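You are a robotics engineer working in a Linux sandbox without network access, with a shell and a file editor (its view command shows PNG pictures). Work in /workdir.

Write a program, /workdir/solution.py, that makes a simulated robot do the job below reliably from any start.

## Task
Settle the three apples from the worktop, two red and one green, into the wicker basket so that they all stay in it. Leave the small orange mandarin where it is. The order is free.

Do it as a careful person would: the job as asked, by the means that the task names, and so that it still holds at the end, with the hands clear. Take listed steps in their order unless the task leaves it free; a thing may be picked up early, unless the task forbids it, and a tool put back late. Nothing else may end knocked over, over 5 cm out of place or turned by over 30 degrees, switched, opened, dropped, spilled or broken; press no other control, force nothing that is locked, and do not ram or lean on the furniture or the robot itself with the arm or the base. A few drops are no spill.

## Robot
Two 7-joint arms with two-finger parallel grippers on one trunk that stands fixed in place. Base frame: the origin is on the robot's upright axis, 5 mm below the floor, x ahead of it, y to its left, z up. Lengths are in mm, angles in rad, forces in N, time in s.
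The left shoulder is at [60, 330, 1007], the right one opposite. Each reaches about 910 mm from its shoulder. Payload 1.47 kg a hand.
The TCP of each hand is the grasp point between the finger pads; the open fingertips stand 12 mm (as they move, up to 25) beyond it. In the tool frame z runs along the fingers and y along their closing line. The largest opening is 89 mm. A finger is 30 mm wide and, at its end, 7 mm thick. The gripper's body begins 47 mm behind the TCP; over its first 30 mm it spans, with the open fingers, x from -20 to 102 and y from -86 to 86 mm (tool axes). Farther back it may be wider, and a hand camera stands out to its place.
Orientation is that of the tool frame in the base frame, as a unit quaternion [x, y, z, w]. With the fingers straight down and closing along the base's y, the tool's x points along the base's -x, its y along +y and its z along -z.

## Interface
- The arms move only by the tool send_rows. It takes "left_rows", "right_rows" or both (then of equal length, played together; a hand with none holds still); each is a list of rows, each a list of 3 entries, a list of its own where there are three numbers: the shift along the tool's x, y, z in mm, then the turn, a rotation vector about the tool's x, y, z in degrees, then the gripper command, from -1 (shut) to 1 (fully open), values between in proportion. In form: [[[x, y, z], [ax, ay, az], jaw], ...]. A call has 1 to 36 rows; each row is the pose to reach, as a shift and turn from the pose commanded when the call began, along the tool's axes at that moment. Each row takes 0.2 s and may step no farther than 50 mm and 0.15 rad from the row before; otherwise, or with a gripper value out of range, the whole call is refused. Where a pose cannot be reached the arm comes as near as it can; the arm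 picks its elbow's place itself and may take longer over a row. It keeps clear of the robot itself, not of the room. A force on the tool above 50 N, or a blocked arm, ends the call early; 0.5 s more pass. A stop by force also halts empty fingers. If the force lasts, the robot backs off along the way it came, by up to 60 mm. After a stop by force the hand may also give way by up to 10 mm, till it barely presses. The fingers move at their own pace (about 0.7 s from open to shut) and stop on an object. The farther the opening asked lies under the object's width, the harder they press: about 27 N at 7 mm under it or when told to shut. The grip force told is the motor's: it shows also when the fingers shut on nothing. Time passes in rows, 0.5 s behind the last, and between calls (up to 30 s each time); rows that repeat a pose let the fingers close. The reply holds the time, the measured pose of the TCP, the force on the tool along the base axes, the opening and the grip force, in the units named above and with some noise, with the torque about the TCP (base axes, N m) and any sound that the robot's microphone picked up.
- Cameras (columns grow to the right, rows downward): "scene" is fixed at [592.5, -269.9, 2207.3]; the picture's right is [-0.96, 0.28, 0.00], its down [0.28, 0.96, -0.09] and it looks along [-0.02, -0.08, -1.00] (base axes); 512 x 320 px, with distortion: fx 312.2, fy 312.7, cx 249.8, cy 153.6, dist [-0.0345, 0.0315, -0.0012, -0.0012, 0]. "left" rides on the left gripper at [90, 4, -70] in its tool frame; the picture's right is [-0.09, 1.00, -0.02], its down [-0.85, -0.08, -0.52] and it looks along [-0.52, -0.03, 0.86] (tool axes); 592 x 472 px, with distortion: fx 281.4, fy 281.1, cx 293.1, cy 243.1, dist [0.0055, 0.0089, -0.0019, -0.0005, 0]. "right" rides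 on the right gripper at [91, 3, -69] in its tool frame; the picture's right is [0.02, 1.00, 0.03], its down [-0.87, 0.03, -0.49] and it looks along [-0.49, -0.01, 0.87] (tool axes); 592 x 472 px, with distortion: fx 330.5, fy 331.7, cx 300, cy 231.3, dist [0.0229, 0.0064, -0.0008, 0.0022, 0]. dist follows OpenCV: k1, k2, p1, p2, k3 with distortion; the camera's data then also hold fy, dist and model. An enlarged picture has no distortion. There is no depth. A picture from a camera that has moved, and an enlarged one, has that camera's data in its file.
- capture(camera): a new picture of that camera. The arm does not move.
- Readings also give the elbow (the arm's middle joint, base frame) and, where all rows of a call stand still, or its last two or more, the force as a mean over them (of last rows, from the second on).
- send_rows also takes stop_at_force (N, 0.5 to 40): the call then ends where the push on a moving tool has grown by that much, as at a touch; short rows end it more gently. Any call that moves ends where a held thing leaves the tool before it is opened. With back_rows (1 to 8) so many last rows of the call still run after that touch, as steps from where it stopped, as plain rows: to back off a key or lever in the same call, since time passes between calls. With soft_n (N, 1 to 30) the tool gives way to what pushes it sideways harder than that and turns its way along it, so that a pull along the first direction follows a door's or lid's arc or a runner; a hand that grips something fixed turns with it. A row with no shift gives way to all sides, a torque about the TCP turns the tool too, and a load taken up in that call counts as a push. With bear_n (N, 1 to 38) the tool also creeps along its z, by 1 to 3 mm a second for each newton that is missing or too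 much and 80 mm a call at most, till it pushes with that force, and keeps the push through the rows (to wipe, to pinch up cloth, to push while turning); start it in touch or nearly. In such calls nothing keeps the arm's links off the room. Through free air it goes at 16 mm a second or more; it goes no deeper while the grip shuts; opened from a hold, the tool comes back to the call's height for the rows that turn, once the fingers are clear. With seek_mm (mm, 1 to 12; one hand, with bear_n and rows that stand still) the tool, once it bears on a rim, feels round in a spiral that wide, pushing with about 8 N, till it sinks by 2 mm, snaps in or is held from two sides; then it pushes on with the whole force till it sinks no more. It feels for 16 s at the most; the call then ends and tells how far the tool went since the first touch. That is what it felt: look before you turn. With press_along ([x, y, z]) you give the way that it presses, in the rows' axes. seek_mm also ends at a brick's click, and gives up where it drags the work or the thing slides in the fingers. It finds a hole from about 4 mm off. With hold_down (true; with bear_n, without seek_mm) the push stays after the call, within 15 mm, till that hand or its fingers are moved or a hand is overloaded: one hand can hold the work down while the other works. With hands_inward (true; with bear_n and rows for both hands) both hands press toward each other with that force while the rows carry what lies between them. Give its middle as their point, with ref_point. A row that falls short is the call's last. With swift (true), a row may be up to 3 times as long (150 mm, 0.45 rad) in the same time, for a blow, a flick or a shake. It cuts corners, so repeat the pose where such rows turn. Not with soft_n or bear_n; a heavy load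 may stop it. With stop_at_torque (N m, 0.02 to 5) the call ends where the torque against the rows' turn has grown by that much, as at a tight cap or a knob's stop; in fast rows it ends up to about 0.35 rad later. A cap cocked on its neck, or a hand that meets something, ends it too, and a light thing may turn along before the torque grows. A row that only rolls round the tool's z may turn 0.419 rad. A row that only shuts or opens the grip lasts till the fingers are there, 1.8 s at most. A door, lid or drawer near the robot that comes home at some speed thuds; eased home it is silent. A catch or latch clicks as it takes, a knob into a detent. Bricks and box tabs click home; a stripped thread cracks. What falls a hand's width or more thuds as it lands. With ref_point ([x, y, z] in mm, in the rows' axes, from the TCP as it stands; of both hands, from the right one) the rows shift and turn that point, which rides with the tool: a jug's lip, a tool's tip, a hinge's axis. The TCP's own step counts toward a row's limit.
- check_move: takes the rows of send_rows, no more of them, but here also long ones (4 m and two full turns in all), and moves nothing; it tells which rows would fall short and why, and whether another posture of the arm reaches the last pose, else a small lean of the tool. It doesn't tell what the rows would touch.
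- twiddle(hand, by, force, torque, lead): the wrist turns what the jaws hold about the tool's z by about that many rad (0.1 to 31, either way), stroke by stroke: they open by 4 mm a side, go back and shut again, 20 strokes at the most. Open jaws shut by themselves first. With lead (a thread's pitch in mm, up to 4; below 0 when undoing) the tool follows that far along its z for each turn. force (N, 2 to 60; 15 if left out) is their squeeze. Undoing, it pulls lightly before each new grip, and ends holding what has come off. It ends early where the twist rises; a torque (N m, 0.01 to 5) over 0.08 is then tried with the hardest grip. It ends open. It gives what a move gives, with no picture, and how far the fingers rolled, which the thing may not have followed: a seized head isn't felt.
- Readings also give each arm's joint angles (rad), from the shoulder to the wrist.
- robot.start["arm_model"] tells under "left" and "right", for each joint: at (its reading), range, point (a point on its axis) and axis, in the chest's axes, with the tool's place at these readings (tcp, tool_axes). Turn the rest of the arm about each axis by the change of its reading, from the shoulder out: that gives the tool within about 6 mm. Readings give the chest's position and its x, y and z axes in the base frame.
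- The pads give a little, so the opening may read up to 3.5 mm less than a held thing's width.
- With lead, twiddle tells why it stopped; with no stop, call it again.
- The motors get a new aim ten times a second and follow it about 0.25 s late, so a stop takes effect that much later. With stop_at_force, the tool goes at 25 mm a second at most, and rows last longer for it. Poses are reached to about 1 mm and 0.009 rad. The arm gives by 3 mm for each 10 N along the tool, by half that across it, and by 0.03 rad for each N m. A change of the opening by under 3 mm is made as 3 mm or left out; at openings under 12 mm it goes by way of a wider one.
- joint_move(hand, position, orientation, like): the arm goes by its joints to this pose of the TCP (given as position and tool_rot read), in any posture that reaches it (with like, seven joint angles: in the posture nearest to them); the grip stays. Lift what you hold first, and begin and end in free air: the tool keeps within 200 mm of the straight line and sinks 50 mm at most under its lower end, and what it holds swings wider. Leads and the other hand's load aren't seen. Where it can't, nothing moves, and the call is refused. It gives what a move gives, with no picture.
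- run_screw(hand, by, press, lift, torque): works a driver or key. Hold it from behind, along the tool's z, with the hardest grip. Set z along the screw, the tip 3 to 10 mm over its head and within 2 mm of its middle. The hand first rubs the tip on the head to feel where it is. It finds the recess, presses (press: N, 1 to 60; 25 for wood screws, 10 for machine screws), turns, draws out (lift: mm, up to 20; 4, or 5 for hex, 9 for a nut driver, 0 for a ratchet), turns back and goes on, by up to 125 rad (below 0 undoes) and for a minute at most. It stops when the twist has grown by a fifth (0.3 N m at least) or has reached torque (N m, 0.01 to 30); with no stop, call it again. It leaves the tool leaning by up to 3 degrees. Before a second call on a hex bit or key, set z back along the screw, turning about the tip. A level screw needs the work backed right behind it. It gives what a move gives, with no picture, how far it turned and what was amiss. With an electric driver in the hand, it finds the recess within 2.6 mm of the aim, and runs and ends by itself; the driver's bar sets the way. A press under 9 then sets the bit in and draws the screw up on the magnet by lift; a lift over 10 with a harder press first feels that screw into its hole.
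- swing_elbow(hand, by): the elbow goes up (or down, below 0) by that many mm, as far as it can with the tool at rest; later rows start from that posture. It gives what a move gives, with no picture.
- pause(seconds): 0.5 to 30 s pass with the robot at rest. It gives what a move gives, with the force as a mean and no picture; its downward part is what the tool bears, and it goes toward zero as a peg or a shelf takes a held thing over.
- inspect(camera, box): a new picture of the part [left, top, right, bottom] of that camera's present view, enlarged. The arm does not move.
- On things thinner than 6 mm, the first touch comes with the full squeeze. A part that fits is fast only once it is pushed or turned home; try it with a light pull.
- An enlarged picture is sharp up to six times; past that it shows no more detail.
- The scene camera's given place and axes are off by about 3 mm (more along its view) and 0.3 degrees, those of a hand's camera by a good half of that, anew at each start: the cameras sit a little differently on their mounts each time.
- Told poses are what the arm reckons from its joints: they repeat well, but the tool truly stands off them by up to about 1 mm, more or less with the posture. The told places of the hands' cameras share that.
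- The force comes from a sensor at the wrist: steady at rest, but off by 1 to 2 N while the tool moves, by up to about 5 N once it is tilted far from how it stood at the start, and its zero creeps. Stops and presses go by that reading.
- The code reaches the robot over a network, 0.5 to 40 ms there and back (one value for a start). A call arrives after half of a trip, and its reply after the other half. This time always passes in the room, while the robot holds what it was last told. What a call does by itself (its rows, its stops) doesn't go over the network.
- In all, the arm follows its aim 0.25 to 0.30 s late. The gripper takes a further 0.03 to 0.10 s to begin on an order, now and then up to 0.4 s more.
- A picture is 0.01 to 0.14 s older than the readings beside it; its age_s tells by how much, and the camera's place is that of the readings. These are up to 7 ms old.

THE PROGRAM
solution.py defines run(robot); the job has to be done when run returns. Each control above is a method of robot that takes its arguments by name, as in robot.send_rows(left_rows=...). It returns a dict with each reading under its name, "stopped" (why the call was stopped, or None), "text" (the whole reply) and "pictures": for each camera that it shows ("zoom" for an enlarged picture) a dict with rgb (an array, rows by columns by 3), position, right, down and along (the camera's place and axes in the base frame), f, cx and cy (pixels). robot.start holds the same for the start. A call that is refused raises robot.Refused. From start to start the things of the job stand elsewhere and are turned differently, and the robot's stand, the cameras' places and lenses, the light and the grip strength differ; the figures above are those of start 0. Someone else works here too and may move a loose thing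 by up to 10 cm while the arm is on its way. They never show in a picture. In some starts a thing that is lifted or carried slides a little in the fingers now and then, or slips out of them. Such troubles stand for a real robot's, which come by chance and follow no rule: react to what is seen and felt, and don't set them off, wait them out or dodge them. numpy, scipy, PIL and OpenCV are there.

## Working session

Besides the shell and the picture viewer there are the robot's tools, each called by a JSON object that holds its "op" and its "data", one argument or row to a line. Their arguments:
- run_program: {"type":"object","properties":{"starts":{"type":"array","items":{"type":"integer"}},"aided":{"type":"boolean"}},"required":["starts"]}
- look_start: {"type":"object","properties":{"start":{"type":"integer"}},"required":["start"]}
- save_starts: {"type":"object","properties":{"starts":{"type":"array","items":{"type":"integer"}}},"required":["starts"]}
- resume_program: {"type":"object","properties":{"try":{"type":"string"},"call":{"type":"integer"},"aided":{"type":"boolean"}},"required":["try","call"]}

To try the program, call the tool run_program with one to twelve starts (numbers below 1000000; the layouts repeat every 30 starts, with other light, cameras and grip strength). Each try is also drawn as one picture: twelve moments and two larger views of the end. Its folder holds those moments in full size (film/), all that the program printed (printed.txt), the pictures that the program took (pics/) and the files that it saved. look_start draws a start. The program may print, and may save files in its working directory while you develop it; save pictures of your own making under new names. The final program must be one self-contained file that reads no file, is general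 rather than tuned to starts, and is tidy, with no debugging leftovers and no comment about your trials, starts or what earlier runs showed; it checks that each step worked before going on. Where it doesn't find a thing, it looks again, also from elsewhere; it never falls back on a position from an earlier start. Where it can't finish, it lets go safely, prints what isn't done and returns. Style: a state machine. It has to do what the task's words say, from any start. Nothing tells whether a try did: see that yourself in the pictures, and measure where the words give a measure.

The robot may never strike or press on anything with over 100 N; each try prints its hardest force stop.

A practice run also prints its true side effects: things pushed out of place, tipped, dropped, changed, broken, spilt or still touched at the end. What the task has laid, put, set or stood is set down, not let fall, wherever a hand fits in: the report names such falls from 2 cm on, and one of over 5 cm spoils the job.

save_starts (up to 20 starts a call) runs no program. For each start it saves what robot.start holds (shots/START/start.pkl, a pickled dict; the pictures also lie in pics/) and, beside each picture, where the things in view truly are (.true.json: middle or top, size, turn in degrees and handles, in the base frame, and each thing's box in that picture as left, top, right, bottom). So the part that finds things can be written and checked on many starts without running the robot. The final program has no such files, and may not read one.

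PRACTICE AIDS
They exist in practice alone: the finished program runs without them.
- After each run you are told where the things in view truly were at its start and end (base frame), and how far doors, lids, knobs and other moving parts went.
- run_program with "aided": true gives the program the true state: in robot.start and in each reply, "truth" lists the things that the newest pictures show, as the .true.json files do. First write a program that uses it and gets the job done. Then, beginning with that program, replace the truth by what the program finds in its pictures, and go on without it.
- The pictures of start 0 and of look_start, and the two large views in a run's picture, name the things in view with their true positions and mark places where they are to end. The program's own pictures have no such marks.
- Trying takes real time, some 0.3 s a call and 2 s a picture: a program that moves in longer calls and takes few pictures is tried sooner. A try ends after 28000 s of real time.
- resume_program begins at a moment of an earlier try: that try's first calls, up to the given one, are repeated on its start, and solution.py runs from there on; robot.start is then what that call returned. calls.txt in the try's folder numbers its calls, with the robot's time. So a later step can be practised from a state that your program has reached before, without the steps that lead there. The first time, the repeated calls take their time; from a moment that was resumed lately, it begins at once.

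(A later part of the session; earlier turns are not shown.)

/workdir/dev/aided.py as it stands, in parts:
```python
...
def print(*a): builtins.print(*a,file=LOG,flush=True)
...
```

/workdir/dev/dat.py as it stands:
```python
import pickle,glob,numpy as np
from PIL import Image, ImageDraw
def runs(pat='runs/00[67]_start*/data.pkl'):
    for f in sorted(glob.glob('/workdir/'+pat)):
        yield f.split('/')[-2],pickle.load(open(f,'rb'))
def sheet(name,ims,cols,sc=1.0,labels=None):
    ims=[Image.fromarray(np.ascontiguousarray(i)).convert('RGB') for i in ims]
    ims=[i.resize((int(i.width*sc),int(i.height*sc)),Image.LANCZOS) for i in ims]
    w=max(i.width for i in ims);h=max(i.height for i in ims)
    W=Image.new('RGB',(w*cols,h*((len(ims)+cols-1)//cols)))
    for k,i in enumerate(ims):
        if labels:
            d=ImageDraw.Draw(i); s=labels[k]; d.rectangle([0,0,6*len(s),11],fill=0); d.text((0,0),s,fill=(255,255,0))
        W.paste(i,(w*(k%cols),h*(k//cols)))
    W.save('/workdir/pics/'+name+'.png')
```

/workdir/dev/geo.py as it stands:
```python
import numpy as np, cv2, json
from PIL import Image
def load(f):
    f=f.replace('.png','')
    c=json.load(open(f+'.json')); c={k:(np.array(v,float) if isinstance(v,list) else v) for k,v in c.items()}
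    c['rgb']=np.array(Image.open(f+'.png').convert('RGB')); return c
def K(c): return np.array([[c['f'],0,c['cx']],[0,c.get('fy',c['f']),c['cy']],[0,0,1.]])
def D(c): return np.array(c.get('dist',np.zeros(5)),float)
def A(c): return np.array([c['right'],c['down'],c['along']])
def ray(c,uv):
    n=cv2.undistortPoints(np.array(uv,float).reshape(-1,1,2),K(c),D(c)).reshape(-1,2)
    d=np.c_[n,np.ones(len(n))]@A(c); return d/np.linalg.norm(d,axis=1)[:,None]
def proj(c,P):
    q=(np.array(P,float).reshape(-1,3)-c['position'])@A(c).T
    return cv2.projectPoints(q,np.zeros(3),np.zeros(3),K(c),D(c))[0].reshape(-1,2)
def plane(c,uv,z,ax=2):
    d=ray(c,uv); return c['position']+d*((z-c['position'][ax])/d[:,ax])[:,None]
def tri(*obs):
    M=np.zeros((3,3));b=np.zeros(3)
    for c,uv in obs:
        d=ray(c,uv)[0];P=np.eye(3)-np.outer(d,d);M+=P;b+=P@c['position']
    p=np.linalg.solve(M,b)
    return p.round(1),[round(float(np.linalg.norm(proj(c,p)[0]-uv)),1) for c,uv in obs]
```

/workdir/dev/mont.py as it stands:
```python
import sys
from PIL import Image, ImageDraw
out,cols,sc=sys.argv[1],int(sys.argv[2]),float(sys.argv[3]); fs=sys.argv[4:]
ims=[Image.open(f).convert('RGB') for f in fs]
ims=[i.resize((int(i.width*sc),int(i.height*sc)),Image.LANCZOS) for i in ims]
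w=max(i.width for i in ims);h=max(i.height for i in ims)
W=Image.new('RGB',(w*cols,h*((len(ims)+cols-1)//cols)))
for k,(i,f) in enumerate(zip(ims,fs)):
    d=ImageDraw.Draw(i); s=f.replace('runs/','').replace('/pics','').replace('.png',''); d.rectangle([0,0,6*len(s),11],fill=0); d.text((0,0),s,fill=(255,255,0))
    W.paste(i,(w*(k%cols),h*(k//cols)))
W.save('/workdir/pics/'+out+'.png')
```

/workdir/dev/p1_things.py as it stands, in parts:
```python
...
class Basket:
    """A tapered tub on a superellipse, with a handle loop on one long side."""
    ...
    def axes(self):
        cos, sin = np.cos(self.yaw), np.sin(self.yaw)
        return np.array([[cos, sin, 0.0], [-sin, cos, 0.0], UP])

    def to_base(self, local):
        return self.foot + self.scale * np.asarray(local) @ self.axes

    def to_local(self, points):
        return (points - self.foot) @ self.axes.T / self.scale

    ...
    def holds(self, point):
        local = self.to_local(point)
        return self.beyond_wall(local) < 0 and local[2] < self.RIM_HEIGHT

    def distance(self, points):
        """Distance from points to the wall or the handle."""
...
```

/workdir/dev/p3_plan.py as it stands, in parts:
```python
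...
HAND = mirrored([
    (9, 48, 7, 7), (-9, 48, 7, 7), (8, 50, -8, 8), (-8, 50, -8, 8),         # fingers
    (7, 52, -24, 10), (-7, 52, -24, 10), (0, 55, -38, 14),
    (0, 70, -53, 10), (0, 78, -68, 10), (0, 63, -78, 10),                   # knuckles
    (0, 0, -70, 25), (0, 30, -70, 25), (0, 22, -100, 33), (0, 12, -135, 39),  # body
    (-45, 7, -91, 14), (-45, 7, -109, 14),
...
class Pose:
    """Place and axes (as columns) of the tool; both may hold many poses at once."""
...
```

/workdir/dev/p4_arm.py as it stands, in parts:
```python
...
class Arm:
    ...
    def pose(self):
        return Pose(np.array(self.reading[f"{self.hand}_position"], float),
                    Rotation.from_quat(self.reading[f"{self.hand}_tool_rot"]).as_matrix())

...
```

View /workdir/pics/a.png

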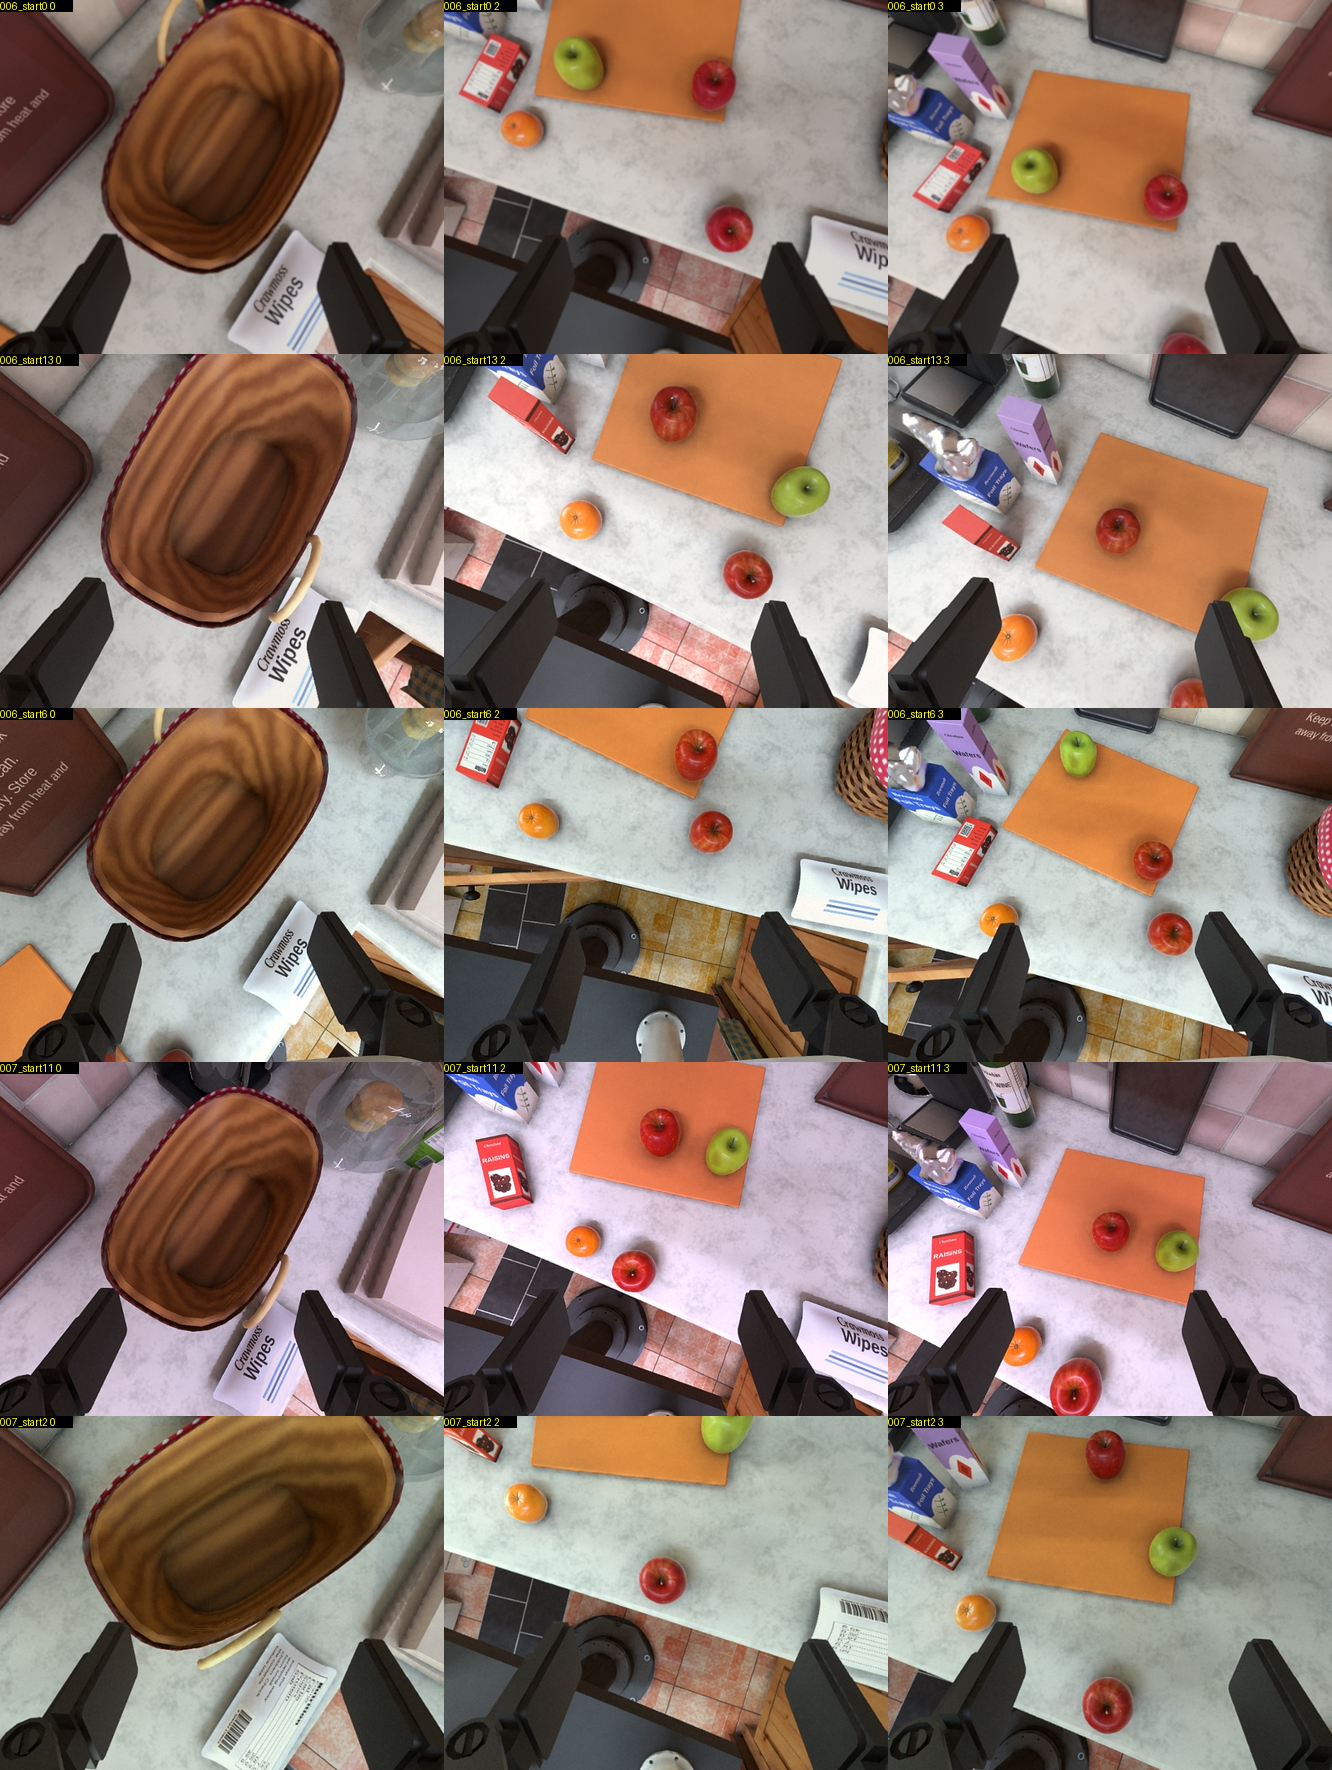

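View /workdir/pics/b.png

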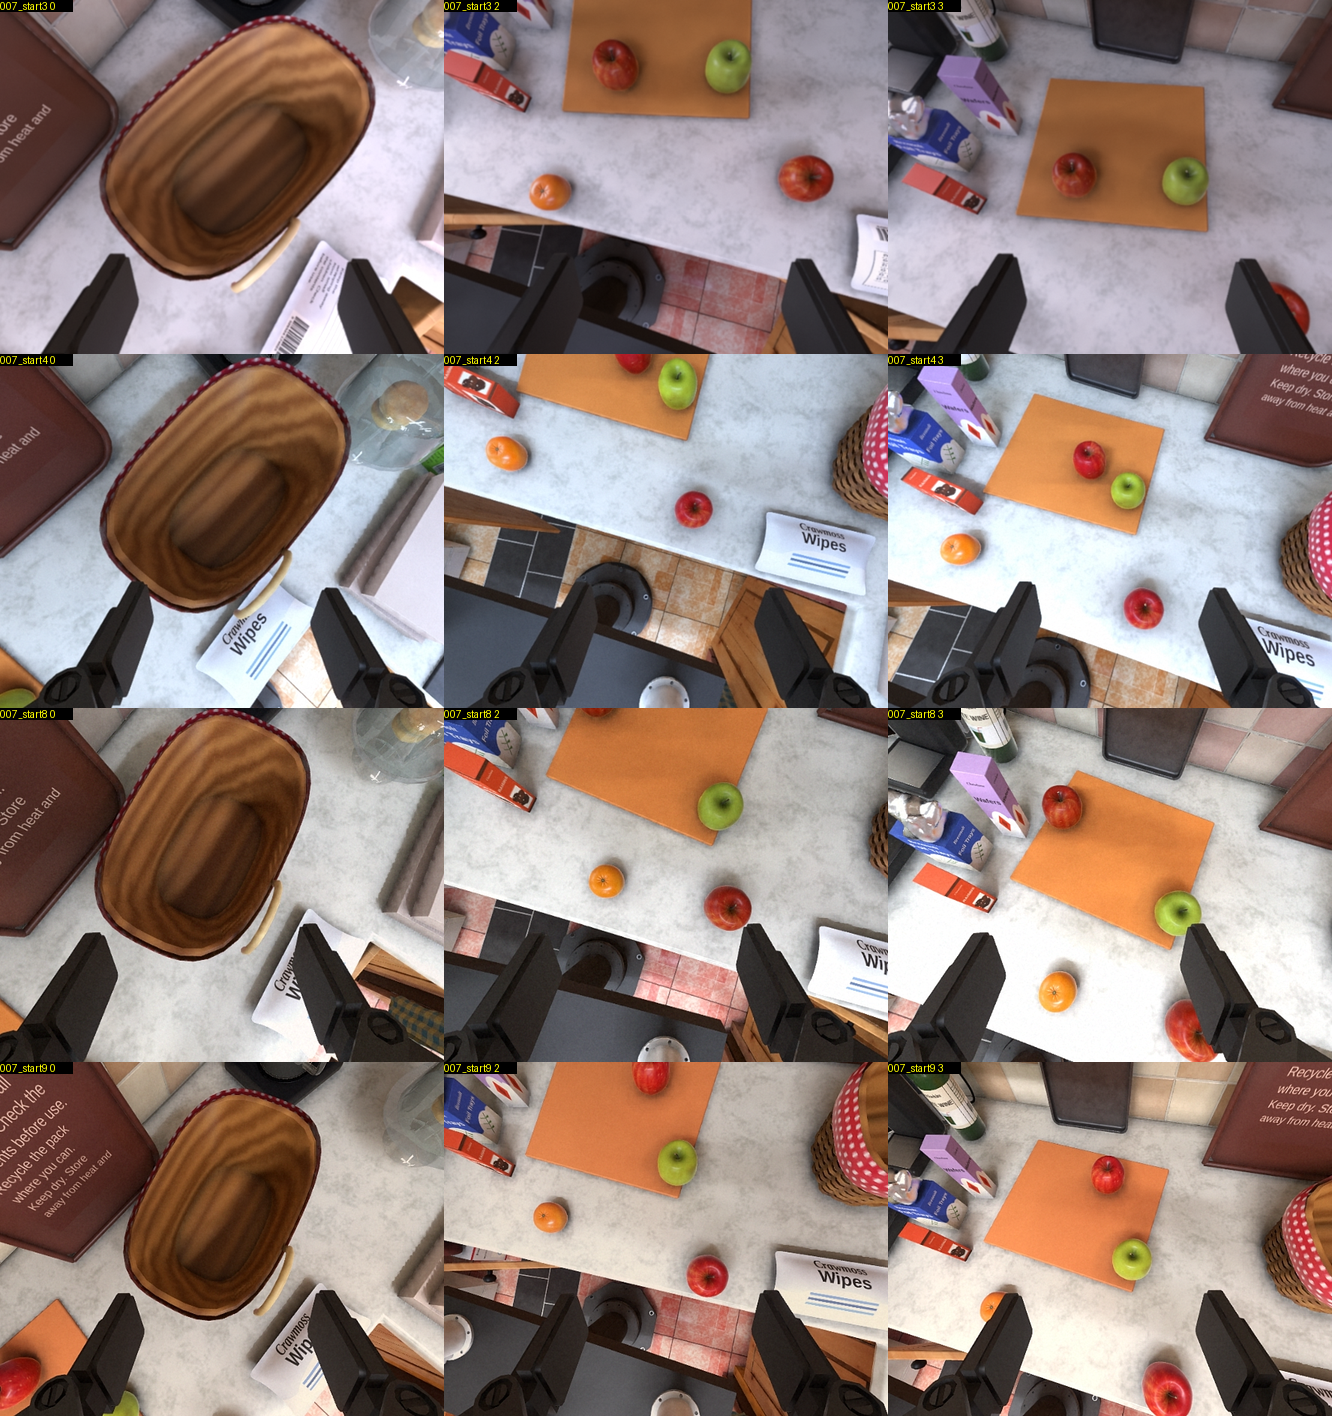

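```bash
cd /workdir/dev && python3 -c "
from dat import *
ims=[];lab=[]
for n,D in runs():
    for t in ('standoff','around','held','verify'):
        i=[k for k,d in enumerate(D) if d['tag']==t][-1]
        ims.append(D[i]['pic']['rgb']);lab.append(n+' '+str(i))
sheet('a',ims,4,0.5,lab)
"
```

```text
(no output)
```

View /workdir/pics/a.png

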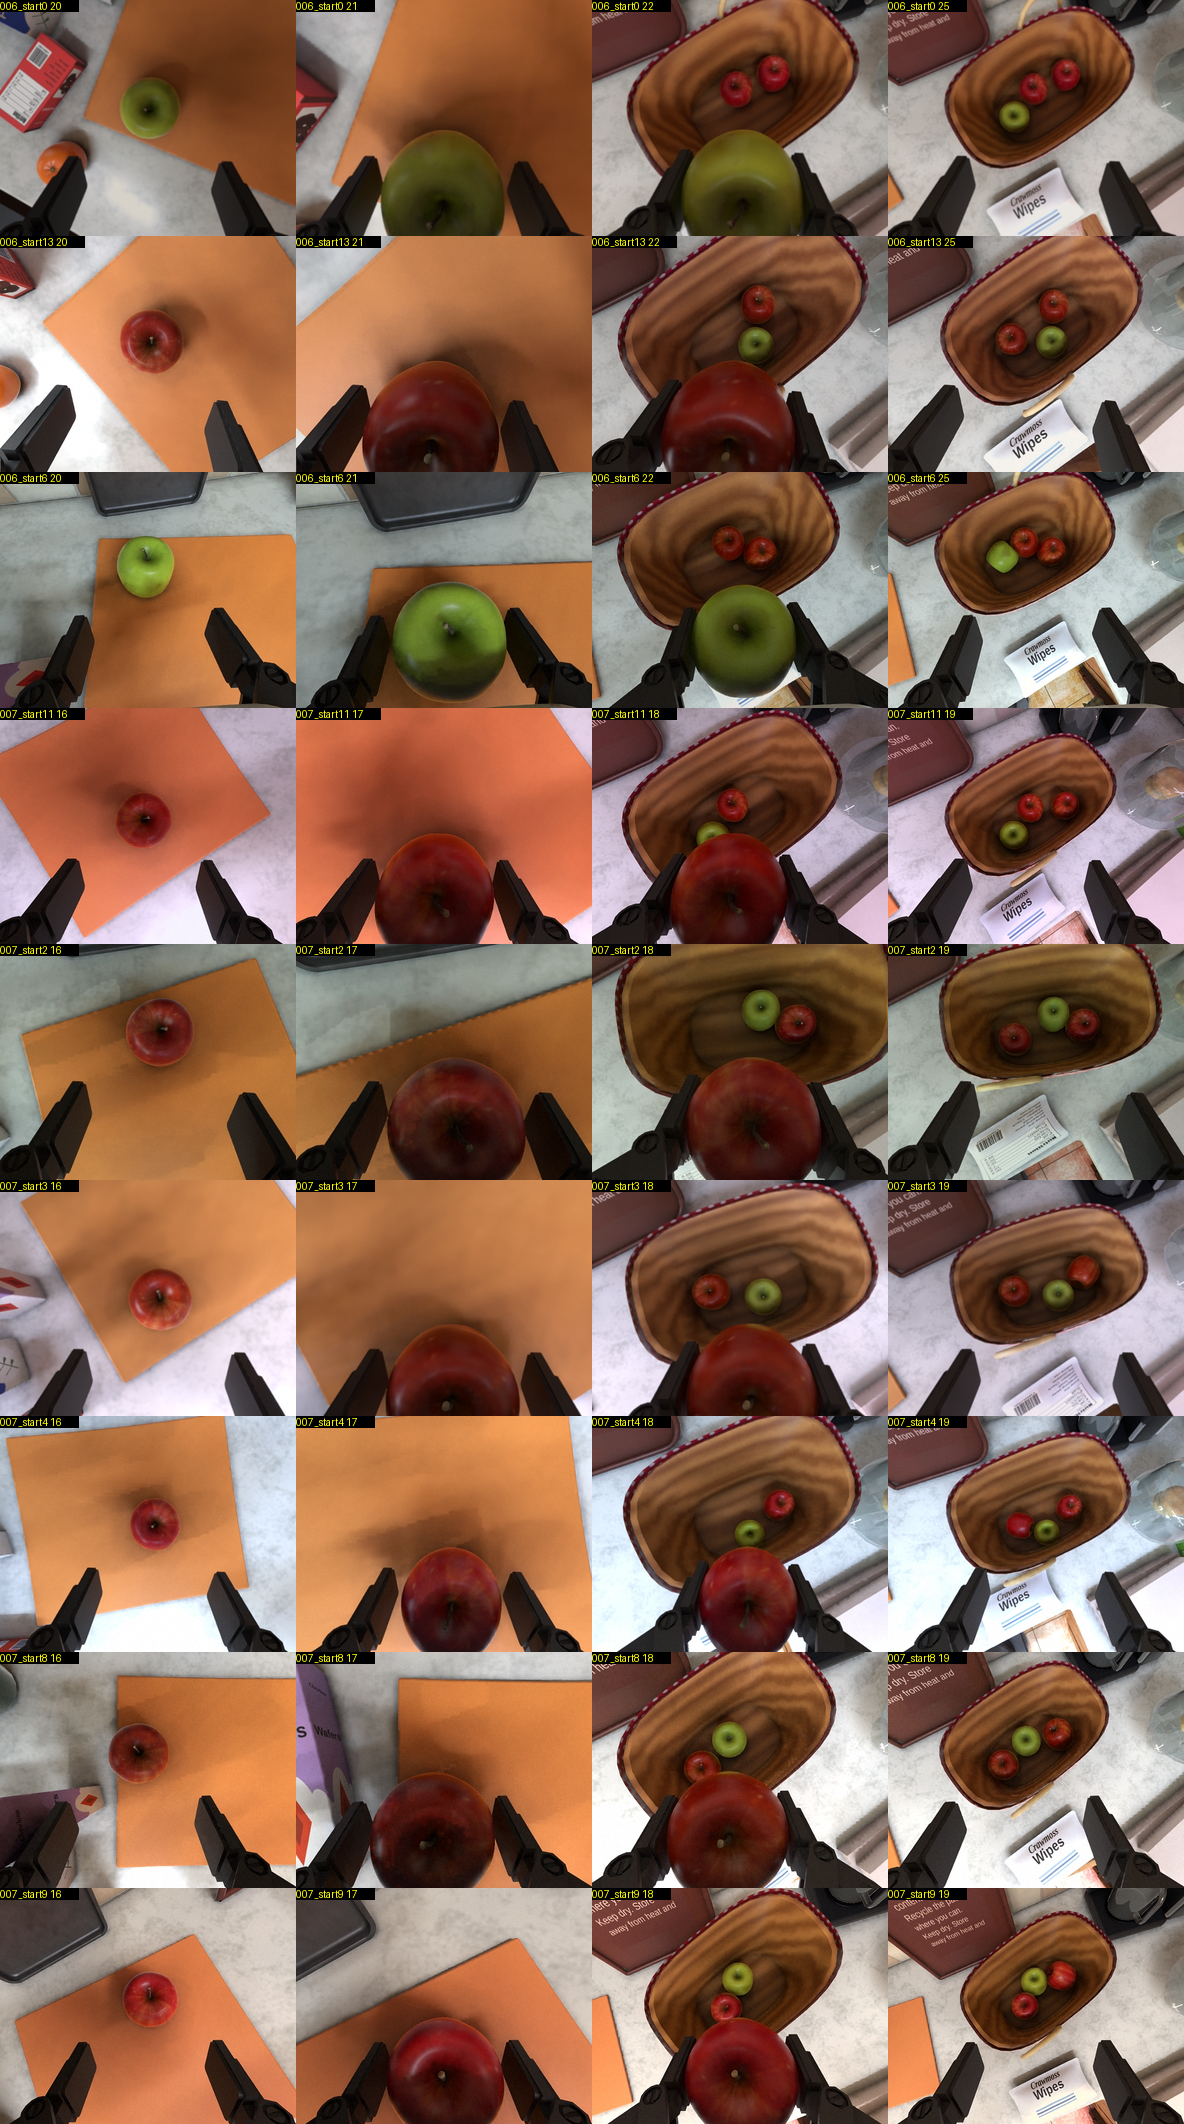

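```bash
cd /workdir/dev && cat > cs.py <<'E'
from dat import *
from geo import *
import cv2
def wb(rgb):
    f=rgb.astype(float); mx=f.max(2); mn=f.min(2)
    g=(mx>80)&(mx<250)&(mx-mn<0.22*mx)
    if g.mean()<0.02: return None
    w=np.median(f[g]/f[g].mean(1,keepdims=True),0); return w
for n,D in runs():
    W=[wb(d['pic']['rgb']) for d in D]
    w=np.array([x for x in W if x is not None])
    print(n,'wb',w[0].round(3),w.min(0).round(3),w.max(0).round(3),sum(x is None for x in W))
    S={}
    for d,w in zip(D,W):
        if d['tag'] not in('survey','standoff','verify','basket'): continue
        c={k:(np.array(v,float) if isinstance(v,list) else v) for k,v in d['pic'].items()}
        f=(c['rgb']/W[0]).astype(np.float32)
        hsv=cv2.cvtColor(f,cv2.COLOR_RGB2HSV); hsv[...,0]=(hsv[...,0]+90)%360-90
        v,u=np.mgrid[:472,:592]; R=ray(c,np.c_[u.ravel(),v.ravel()]).reshape(472,592,3)
        for t in d['truth']:
            o=np.array(t['centre'])-c['position']; L=np.linalg.norm(o)
            if t['name'] in('apple','mandarin'):
                m=(R@o/L>np.cos(0.42*t['size'][0]/L))&(v<290)
                if m.sum()<300: continue
                k=t['name'] if t['name']!='apple' else ('green' if np.median(hsv[m][:,0])>40 else 'red')
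                S.setdefault(k,[]).append(hsv[m])
                if d['tag']=='standoff':
                    m=(R@o/L>np.cos(0.8*t['size'][0]/L))&(R@o/L<np.cos(0.56*t['size'][0]/L))&(v<290)&(hsv[...,1]>0.4)
                    S.setdefault('board',[]).append(hsv[m])
            if t['name']=='wicker basket' and d['tag']=='basket':
                o[2]+=45; L=np.linalg.norm(o)
                S.setdefault('lining',[]).append(hsv[R@o/L>np.cos(85/L)])
    for k,a in S.items():
        a=np.vstack(a)
        if len(a): print('   %-9s'%k,'H',np.percentile(a[:,0],[1,10,50,90,99]).round(),'S',np.percentile(a[:,1],[1,10,50,90,99]).round(2),'V',np.percentile(a[:,2],[1,10,50,90,99]).round())
E
python3 cs.py
```

```text
006_start0 wb [1.033 0.998 0.968] [1.012 0.993 0.921] [1.086 1.    0.992] 3
   lining    H [20. 22. 24. 26. 27.] S [0.58 0.63 0.68 0.76 0.89] V [ 45.  65. 101. 138. 166.]
   red       H [-10.  -6.  -2.   7.  18.] S [0.49 0.66 0.78 0.87 0.95] V [ 43.  88. 116. 143. 158.]
   green     H [43. 55. 65. 69. 73.] S [0.44 0.61 0.69 0.78 0.88] V [ 30.  64. 115. 166. 187.]
   mandarin  H [15. 20. 24. 27. 30.] S [0.35 0.62 0.76 0.84 0.88] V [141. 165. 206. 237. 241.]
   board     H [21. 22. 24. 25. 26.] S [0.52 0.62 0.67 0.79 0.85] V [ 49.  78. 133. 164. 179.]
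006_start13 wb [1.01  0.998 0.99 ] [0.987 0.982 0.937] [1.082 1.    1.014] 3
   lining    H [16. 18. 20. 22. 24.] S [0.53 0.56 0.61 0.69 0.8 ] V [ 52.  68. 108. 148. 170.]
   red       H [-1.  4.  9. 15. 23.] S [0.41 0.62 0.78 0.87 0.96] V [ 46.  85. 125. 158. 182.]
   green     H [41. 60. 69. 73. 76.] S [0.38 0.52 0.61 0.69 0.91] V [ 31.  68. 128. 165. 183.]
   mandarin  H [15. 19. 26. 30. 33.] S [0.29 0.55 0.74 0.82 0.86] V [157. 178. 242. 252. 252.]
   board     H [21. 22. 23. 24. 25.] S [0.52 0.53 0.58 0.69 0.71] V [101. 122. 184. 223. 232.]
006_start6 wb [0.975 1.02  1.005] [0.97  1.018 0.94 ] [1.046 1.026 1.009] 3
   lining    H [18. 21. 23. 25. 27.] S [0.57 0.61 0.67 0.75 0.86] V [ 51.  69. 111. 157. 179.]
   red       H [-12.   5.   9.  17.  25.] S [0.42 0.67 0.84 0.95 1.  ] V [ 46.  90. 137. 186. 224.]
   mandarin  H [24. 27. 29. 32. 36.] S [0.28 0.67 0.86 0.93 0.96] V [ 48. 191. 238. 262. 262.]
   green     H [58. 64. 72. 76. 81.] S [0.37 0.58 0.68 0.73 0.79] V [ 62. 112. 152. 186. 209.]
   board     H [20. 21. 23. 25. 26.] S [0.53 0.67 0.71 0.77 0.79] V [ 98. 125. 175. 235. 255.]
007_start11 wb [1.029 0.939 1.029] [1.016 0.935 0.985] [1.076 0.94  1.043] 0
   lining    H [19. 21. 24. 27. 28.] S [0.57 0.61 0.66 0.74 0.89] V [ 47.  61. 101. 136. 158.]
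   red       H [-6. -0.  4. 12. 21.] S [0.4  0.68 0.83 0.93 1.  ] V [ 42.  93. 141. 188. 225.]
   green     H [47. 62. 69. 71. 75.] S [0.44 0.64 0.72 0.81 1.  ] V [ 31.  72. 131. 173. 189.]
   mandarin  H [17. 23. 27. 30. 34.] S [0.3  0.68 0.86 0.93 0.98] V [157. 197. 245. 248. 248.]
   board     H [16. 17. 19. 22. 23.] S [0.5  0.59 0.63 0.72 0.76] V [ 37. 108. 188. 241. 248.]
007_start2 wb [0.988 1.034 0.977] [0.977 1.034 0.947] [1.018 1.039 0.989] 0
   lining    H [24. 26. 29. 31. 33.] S [0.59 0.63 0.7  0.79 0.92] V [ 41.  53.  77. 122. 158.]
   green     H [58. 64. 68. 72. 77.] S [0.38 0.53 0.62 0.69 0.79] V [ 41.  80. 132. 168. 202.]
   red       H [-7.  0.  5. 13. 21.] S [0.42 0.6  0.77 0.92 1.  ] V [ 26.  61. 106. 146. 181.]
   mandarin  H [21. 26. 29. 31. 33.] S [0.33 0.51 0.74 0.86 0.88] V [143. 167. 213. 241. 258.]
   board     H [21. 23. 24. 26. 26.] S [0.54 0.68 0.73 0.77 0.82] V [ 83. 104. 138. 188. 199.]
007_start3 wb [1.002 0.962 1.035] [0.989 0.959 1.013] [1.03  0.963 1.053] 0
   lining    H [22. 24. 26. 29. 30.] S [0.51 0.55 0.61 0.67 0.79] V [ 50.  62.  92. 139. 171.]
   red       H [ 2.  6. 10. 17. 23.] S [0.41 0.63 0.79 0.9  0.99] V [ 43.  73. 113. 154. 181.]
   green     H [46. 62. 70. 74. 79.] S [0.34 0.5  0.59 0.66 0.85] V [ 34.  74. 128. 166. 185.]
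   mandarin  H [15. 19. 23. 26. 28.] S [0.39 0.5  0.73 0.82 0.86] V [127. 139. 185. 224. 243.]
   board     H [25. 26. 27. 28. 29.] S [0.58 0.59 0.64 0.68 0.7 ] V [ 95. 126. 153. 203. 217.]
007_start4 wb [0.943 0.996 1.059] [0.935 0.993 0.98 ] [1.019 0.998 1.069] 0
   lining    H [19. 21. 24. 26. 28.] S [0.58 0.61 0.66 0.72 0.86] V [ 51.  69. 110. 151. 181.]
   red       H [-12.  -5.   0.   9.  18.] S [0.44 0.65 0.8  0.88 0.97] V [ 48.  96. 146. 187. 227.]
   green     H [44. 56. 69. 73. 75.] S [0.43 0.6  0.7  0.79 1.  ] V [ 30.  73. 162. 203. 234.]
   mandarin  H [21. 23. 26. 29. 32.] S [0.42 0.57 0.76 0.9  0.92] V [178. 214. 262. 270. 270.]
   board     H [21. 22. 24. 26. 26.] S [0.62 0.63 0.66 0.74 0.77] V [ 91. 121. 186. 213. 226.]
007_start8 wb [1.011 1.002 0.986] [1.007 1.    0.95 ] [1.048 1.005 0.992] 0
   lining    H [18. 21. 24. 27. 28.] S [0.58 0.61 0.66 0.75 0.9 ] V [ 48.  63. 104. 140. 165.]
   green     H [57. 65. 71. 74. 77.] S [0.42 0.53 0.64 0.71 0.78] V [ 51.  90. 141. 178. 214.]
   red       H [-1.  4.  9. 16. 22.] S [0.43 0.64 0.81 0.92 1.  ] V [ 33.  72. 116. 169. 197.]
   mandarin  H [25. 28. 30. 33. 35.] S [0.46 0.7  0.85 0.91 0.94] V [136. 173. 224. 249. 252.]
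   board     H [21. 22. 23. 25. 26.] S [0.55 0.62 0.68 0.76 0.82] V [104. 135. 173. 222. 245.]
007_start9 wb [1.053 1.    0.947] [1.048 0.997 0.914] [1.091 1.    0.952] 0
   lining    H [22. 24. 27. 28. 30.] S [0.6  0.64 0.7  0.79 0.94] V [ 46.  60.  99. 132. 151.]
   red       H [-13.  -6.   2.  11.  27.] S [0.17 0.57 0.76 0.86 0.94] V [ 54. 107. 153. 202. 235.]
   green     H [53. 61. 66. 70. 73.] S [0.4  0.6  0.69 0.75 0.87] V [ 46.  92. 143. 186. 214.]
   mandarin  H [21. 24. 27. 29. 31.] S [0.32 0.64 0.77 0.82 0.85] V [150. 186. 224. 240. 242.]
   board     H [16. 18. 20. 21. 22.] S [0.5  0.57 0.64 0.72 0.76] V [ 91. 103. 173. 199. 209.]
```

```bash
cd /workdir && for s in 3 9 8; do echo == $s; grep -A7 '^spot' runs/007_start$s/log.txt | tail -8 | cut -c1-330; done; ls runs/007_start3 runs/007_start3/film; tail -22 runs/007_start3/calls.txt | cut -c1-250; cat dev/ex2.py
```

```text
== 3
spot [70. 28. 40.] [ 730. -724.  954.]
126.3 entry True [ 674. -690. 1118.] w 68.9 F [0.8, -0.1, -1.1] J [-1.0, 0.71, 0.92, 0.95, -0.65, 1.28, 0.52] model 622 1.18 
132.0 lower False [ 711. -712. 1008.] w 68.9 F [0.8, 0.1, -1.2] J [-0.96, 0.88, 0.86, 0.99, -0.74, 1.09, 0.55] model 617 0.97 stopped in row 26 (right hand): the force on the tool changed by as much as was asked; the commanded pose now 
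133.3 open None [ 711. -712. 1008.] w 78.8 F [0.9, -0.3, 0.8] J [-0.96, 0.88, 0.86, 0.99, -0.74, 1.09, 0.55] model 617 0.96 
135.7 out True [ 673. -691. 1118.] w 78.8 F [1.0, -0.2, 0.1] J [-0.99, 0.7, 0.89, 0.95, -0.63, 1.27, 0.5] model 622 1.18 
139.4 bview True [ 585. -589. 1235.] w 88.8 F [1.8, -0.2, 0.3] J [-1.77, -0.26, 1.13, 1.67, 0.39, 0.9, -0.24] model 521 0.86 
[('apple', [704.0, -742.0, 954.0], 93), ('wicker basket', [705.0, -653.0, 1012.0], 0), ('apple', [680.0, -665.0, 952.0], 0), ('apple', [732.0, -579.0, 951.0], 0)]
142.7 survey True [ 409. -220. 1235.] w 88.8 F [2.7, 0.5, 0.9] J [-0.9, -1.01, 0.48, 2.08, 0.85, 1.5, -0.67] model 417 1.13 
== 9
spot [ 70. -28.  40.] [ 732. -620.  953.]
117.9 entry True [ 732. -620. 1114.] w 70.4 F [0.0, 0.1, -1.3] J [-3.06, -1.02, 1.71, 0.68, 0.98, 1.45, -1.56] model 640 1.29 
118.7 elbow [316.9, -359.9, 1154.0] [316.9, -359.9, 1154.0] None [ 733. -619. 1115.] w 70.4 F [-0.1, 0.1, -1.1] J [-3.06, -1.02, 1.71, 0.68, 0.98, 1.45, -1.56] model 640 1.29 
125.2 lower False [ 732. -621.  980.] w 70.4 F [-0.2, 0.2, -1.4] J [-3.0, -1.13, 1.79, 0.9, 1.03, 1.38, -1.62] model 624 1.14 stopped in row 30 (right hand): the force on the tool changed by as much as was asked; the commanded pose now 
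126.5 open None [ 732. -621.  981.] w 80.8 F [1.0, -0.2, 1.9] J [-2.99, -1.13, 1.79, 0.9, 1.03, 1.37, -1.63] model 623 1.14 
129.2 out True [ 732. -620. 1115.] w 80.4 F [0.0, 0.3, 0.7] J [-3.08, -1.02, 1.72, 0.66, 0.97, 1.46, -1.55] model 641 1.3 
134.3 bview True [ 603. -505. 1236.] w 88.8 F [0.2, -0.5, 1.1] J [-2.14, -0.88, 1.03, 1.64, 1.2, 1.38, -0.63] model 512 0.86 
135.9 elbow [210.1, -178.9, 1215.1] [89.9, -286.0, 1299.9] None [ 603. -505. 1235.] w 88.8 F [0.3, -0.4, 1.2] J [-1.32, -0.23, 0.87, 1.72, 0.3, 0.89, -0.19] model 512 0.86 
== 8
spot [ 70. -28.  40.] [ 648. -765.  949.]
122.8 entry True [ 638. -743. 1111.] w 72.9 F [-0.5, -0.1, -1.9] J [-0.87, 0.88, 1.0, 0.63, -1.01, 1.59, -1.04] model 642 1.41 
129.9 lower False [ 647. -763.  962.] w 72.9 F [0.0, 0.3, -1.8] J [-1.03, 1.0, 1.02, 0.92, -1.02, 1.36, -0.93] model 622 1.13 stopped in row 32 (right hand): the force on the tool changed by as much as was asked; the commanded pose now 
131.2 open None [ 648. -763.  962.] w 82.7 F [0.0, -0.5, 0.4] J [-1.03, 1.0, 1.02, 0.92, -1.02, 1.37, -0.93] model 622 1.14 
134.0 out True [ 638. -743. 1111.] w 82.7 F [-0.6, 0.0, -0.2] J [-0.86, 0.87, 0.96, 0.64, -0.98, 1.58, -1.04] model 642 1.41 
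138.9 bview True [ 547. -621. 1230.] w 88.8 F [-0.8, -0.4, 0.1] J [-2.4, 0.38, 2.11, 1.74, -0.54, 0.93, 0.35] model 505 0.84 
[('apple', [650.0, -772.0, 957.0], 33), ('wicker basket', [662.0, -696.0, 1006.0], 0), ('apple', [682.0, -695.0, 949.0], 0), ('apple', [660.0, -614.0, 948.0], 0)]
142.3 survey True [ 408. -221. 1229.] w 88.8 F [-0.6, 0.1, -0.2] J [-2.27, 0.82, 2.85, 2.15, -0.41, 1.2, 0.33] model 414 1.12 
runs/007_start3:
calls.txt
data.pkl
film
film.png
log.txt
pics
printed.txt
solution.py

runs/007_start3/film:
00_0s.png
01_12s.png
02_17s.png
03_34s.png
04_50s.png
05_60s.png
06_80s.png
07_96s.png
08_109s.png
09_124s.png
10_139s.png
11_146s.png
55 109.0 s send_rows
56 109.0 s capture
57 114.4 s send_rows
58 114.5 s capture
59 116.1 s send_rows
60 118.6 s send_rows
61 124.0 s send_rows
62 124.1 s capture
63 126.3 s send_rows
64 132.0 s send_rows
65 133.3 s send_rows
66 135.7 s send_rows
67 137.1 s send_rows
68 139.4 s send_rows
69 139.5 s capture
70 139.5 s capture
71 142.7 s send_rows
72 144.3 s swing_elbow
73 144.3 s capture
74 146.1 s send_rows
75 146.1 s capture
76 146.1 s check_move
def run(robot):
    a=Arm(robot)
    def basket(r):
        return [t for t in r['truth'] if t['name']=='wicker basket'][0]
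    b=basket(robot.start); bc=np.array(b['centre']); z0=b['foot_top_z'][0]
    p,R=a.pose('left')
    a.go([260,300,1290],R,h='left')
    r=robot.joint_move(hand='right',position=[380,-330,1220],orientation=tool(0,20).as_quat().tolist(),like=[0,-0.69,0,2.0,0,1.48,0])
    print(r['right_joint angles']); a.last=r
    for dx,dy,z,az,tl in [(-230,200,1180,-40,45),(-60,200,1200,-70,50),(-60,100,1250,-30,40),(-70,0,1270,0,35),(-200,0,1220,0,55),(-120,-80,1230,25,45),(-40,20,1200,-10,25),(-40,20,1140,0,25)]:
        a.go([bc[0]+dx,bc[1]+dy,z],tool(az,tl)); robot.pause(seconds=0.5); a.cap('right')
    a.go([bc[0],bc[1],1120],tool(0,15),jaw=-1)
    out=[]
    for u,v in [(0,0),(40,0),(70,0),(85,0),(100,0),(-40,0),(-70,0),(-85,0),(-100,0),(0,25),(0,45),(0,60),(0,-25),(0,-45),(0,-60),(70,35),(-70,35),(70,-35),(-70,-35)]:
        b=basket(robot.capture(camera='right')); bc=np.array(b['centre']); yw=np.radians(b['yaw'])
        U=np.array([np.cos(yw),np.sin(yw),0]);V=np.array([-U[1],U[0],0])
        p=bc+U*u+V*v
        dirn=-U*np.sign(u) if u else U*np.sign(-U[1])
        az=np.degrees(np.arctan2(dirn[1],dirn[0]))
        R=Rot.from_euler('y',-4,degrees=True)*tool(az,0)
        q,Q=a.pose()
        if (Q.inv()*R).magnitude()>2: a.go([q[0],q[1],z0+230],tool(0,10),jaw=-1); a.go([p[0],p[1],z0+200],R,jaw=-1)
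        a.go([p[0],p[1],z0+120],R,jaw=-1)
        r=a.go([p[0],p[1],z0+15],R,jaw=-1,step=3,stop_at_force=2.5)
        q,Q=a.pose(); tip=q+Q.apply([0,0,25])-bc
        print('PROBE',u,v,'tip u,v,h',round(tip@U,1),round(tip@V,1),round(tip[2]+bc[2]-z0,1),r['right_contact_force'],b['centre'],b['yaw'],b['size'])
        a.go([p[0],p[1],z0+120],R,jaw=-1)
```

```bash
cd /workdir/dev && cat > touch.py <<'E'
import pickle
exec(''.join(open(f).read() for f in('p0_head.py','p1_things.py','p3_plan.py')))
def fk(M,q):
    R=np.eye(3);t=np.zeros(3);P=[]
    for j,a in zip(M['joints'],q):
        p=np.array(j['point']);r=Rotation.from_rotvec(np.array(j['axis'])*(a-j['at'])).as_matrix()
        P.append(R@p+t); t=R@(p-r@p)+t;R=R@r
    return R@np.array(M['tcp'])+t+[0,0,1007],R@np.array(M['tool_axes']).T,np.array(P)+[0,0,1007]
def bask(T):
    b=[t for t in T if t['name']=='wicker basket'][0];sc=b['size'][0]/335;yw=np.radians(b['yaw']);z=b['foot_top_z'][0]
    return Basket(b['centre'][0]-6*np.sin(yw),b['centre'][1]+6*np.cos(yw),z+143*sc,yw,sc,(1,))
if __name__=='__main__':
  for s,q,pl in((3,[-0.96, 0.88, 0.86, 0.99, -0.74, 1.09, 0.55],[711,-712,1008]),(9,[-3.0, -1.13, 1.79, 0.9, 1.03, 1.38, -1.62],[732,-621,980]),(8,[-1.03, 1.0, 1.02, 0.92, -1.02, 1.36, -0.93],[647,-763,962])):
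    M=pickle.load(open(f'../shots/{s}/start.pkl','rb'))['arm_model']['right']
    D=pickle.load(open(f'../runs/007_start{s}/data.pkl','rb'))
    B=bask(D[18]['truth']);B2=bask(D[19]['truth']);print(s,B,B2)
    p,R,P=fk(M,q);print(p.round(),pl); pose=Pose(np.array(pl,float),R)
    print('axes local',(B.axes@R).round(2).T.tolist(),'tcp',B.to_local(pose.place).round(),B.distance(pose.place).round())
    H=pose.to_base(HAND[:,:3]);d=B.distance(H)-HAND[:,3]
    for i in np.argsort(d)[:6]: print('  ',HAND[i],B.to_local(H[i]).round(),d[i].round())
    for t in D[18]['truth']:
        if t['name']=='apple' and B.holds(np.array(t['centre'])): print('  apple',B.to_local(np.array(t['centre'])).round(),(np.linalg.norm(H-t['centre'],axis=1)-HAND[:,3]-36).min().round(),(np.linalg.norm(pose.place-t['centre'])-72).round())
    print('  joints',B.to_local(P[3:]).round().tolist())
E
python3 touch.py; cd ..; python3 dev/mont.py a 4 0.5 $(ls runs/006_start0/pics/*right.png | sed -n '8,9p;16,17p;24,25p;9,10p')  $(ls runs/006_start13/pics/*right.png | sed -n '8,9p;16,17p;24,25p;9,10p')
```

```text
3 Basket(x=np.float64(710.955276909848), y=np.float64(-652.7312160604309), rim_z=1055.0119402985074, yaw=np.float64(-1.6929693744344996), scale=0.9791044776119403, handle_sides=(1,)) Basket(x=np.float64(710.955276909848), y=np.float64(-653.7312160604309), rim_z=1055.0119402985074, yaw=np.float64(-1.6929693744344996), scale=0.9791044776119403, handle_sides=(1,))Traceback (most recent call last):
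  File "/workdir/dev/touch.py", line 17, in <module>
    p,R,P=fk(M,q);print(p.round(),pl); pose=Pose(np.array(pl,float),R)
          ~~^^^^^
  File "/workdir/dev/touch.py", line 5, in fk
    for j,a in zip(M['joints'],q):
                   ~^^^^^^^^^^
KeyError: 'joints'
```

View /workdir/pics/a.png

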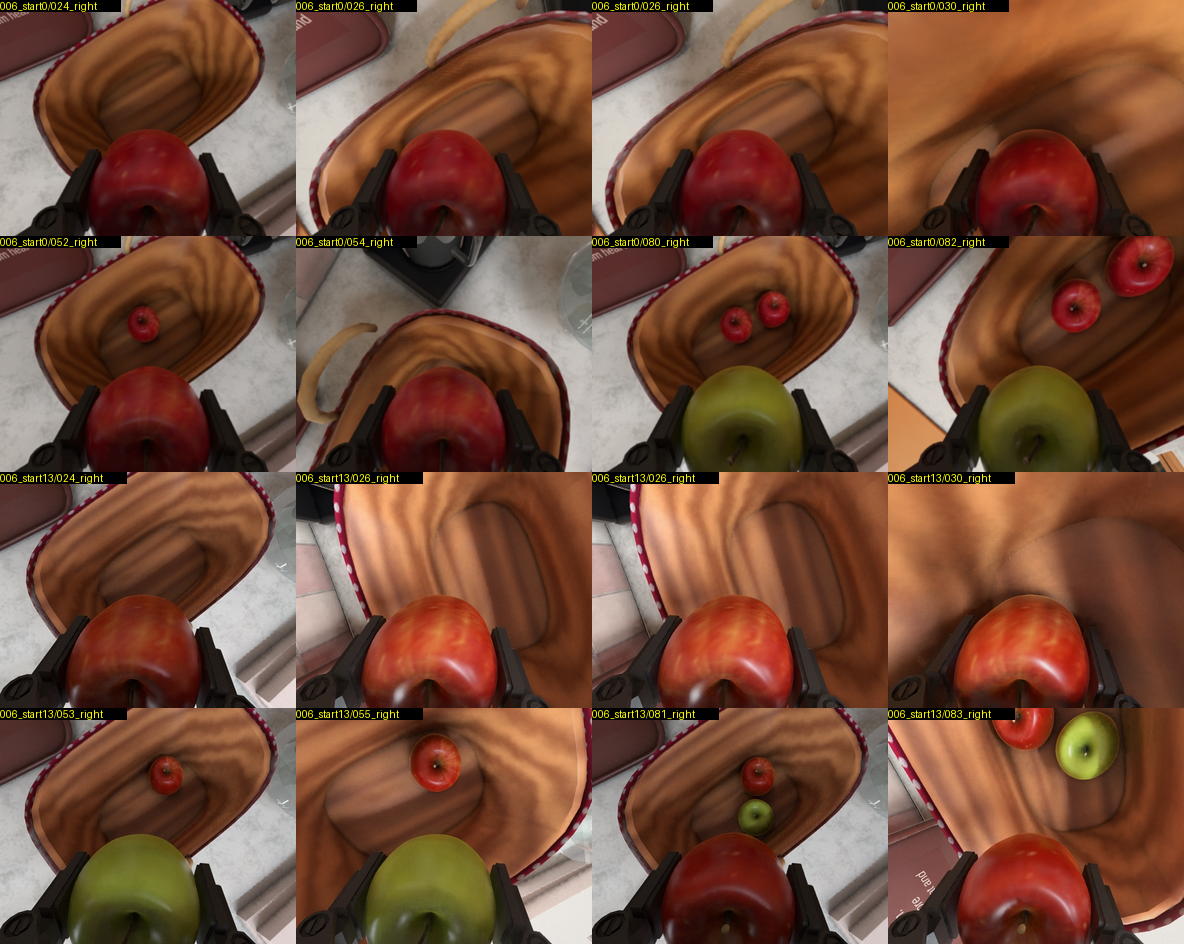

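```bash
cd /workdir/dev && python3 -c "
import pickle;print(pickle.load(open('../shots/3/start.pkl','rb'))['arm_model']['right'])"
```

```text
{'at': [1.01596, -0.49218, -0.1686, 1.18892, -0.12147, 2.43055, -2.36981], 'range': [[-3.05433, 3.05433], [-2.02458, 2.05949], [-3.05433, 3.05433], [-0.05236, 3.15905], [-3.05433, 3.05433], [-1.65806, 3.10669], [-3.05433, 3.05433]], 'point': [[60.0, -330.0, 0.0], [60.0, -330.0, 0.0], [-12.9, -447.7, 258.2], [18.6, -413.6, 282.7], [142.4, -305.9, 593.2], [142.4, -305.9, 593.2], [197.0, -252.3, 496.5]], 'axis': [[0.0, 0.0, 1.0], [-0.85, 0.5268, 0.0], [-0.2489, -0.4017, 0.8813], [-0.7601, 0.645, 0.0793], [0.4643, 0.4536, 0.7607], [-0.6994, 0.7147, 0.0007], [0.0029, 0.0038, -1.0]], 'slides': [False, False, False, False, False, False, False], 'tcp': [197.4, -251.8, 346.7], 'tool_axes': [[-1.0, -0.0028, -0.0029], [-0.0028, 1.0, 0.0038], [0.0029, 0.0038, -1.0]]}
```

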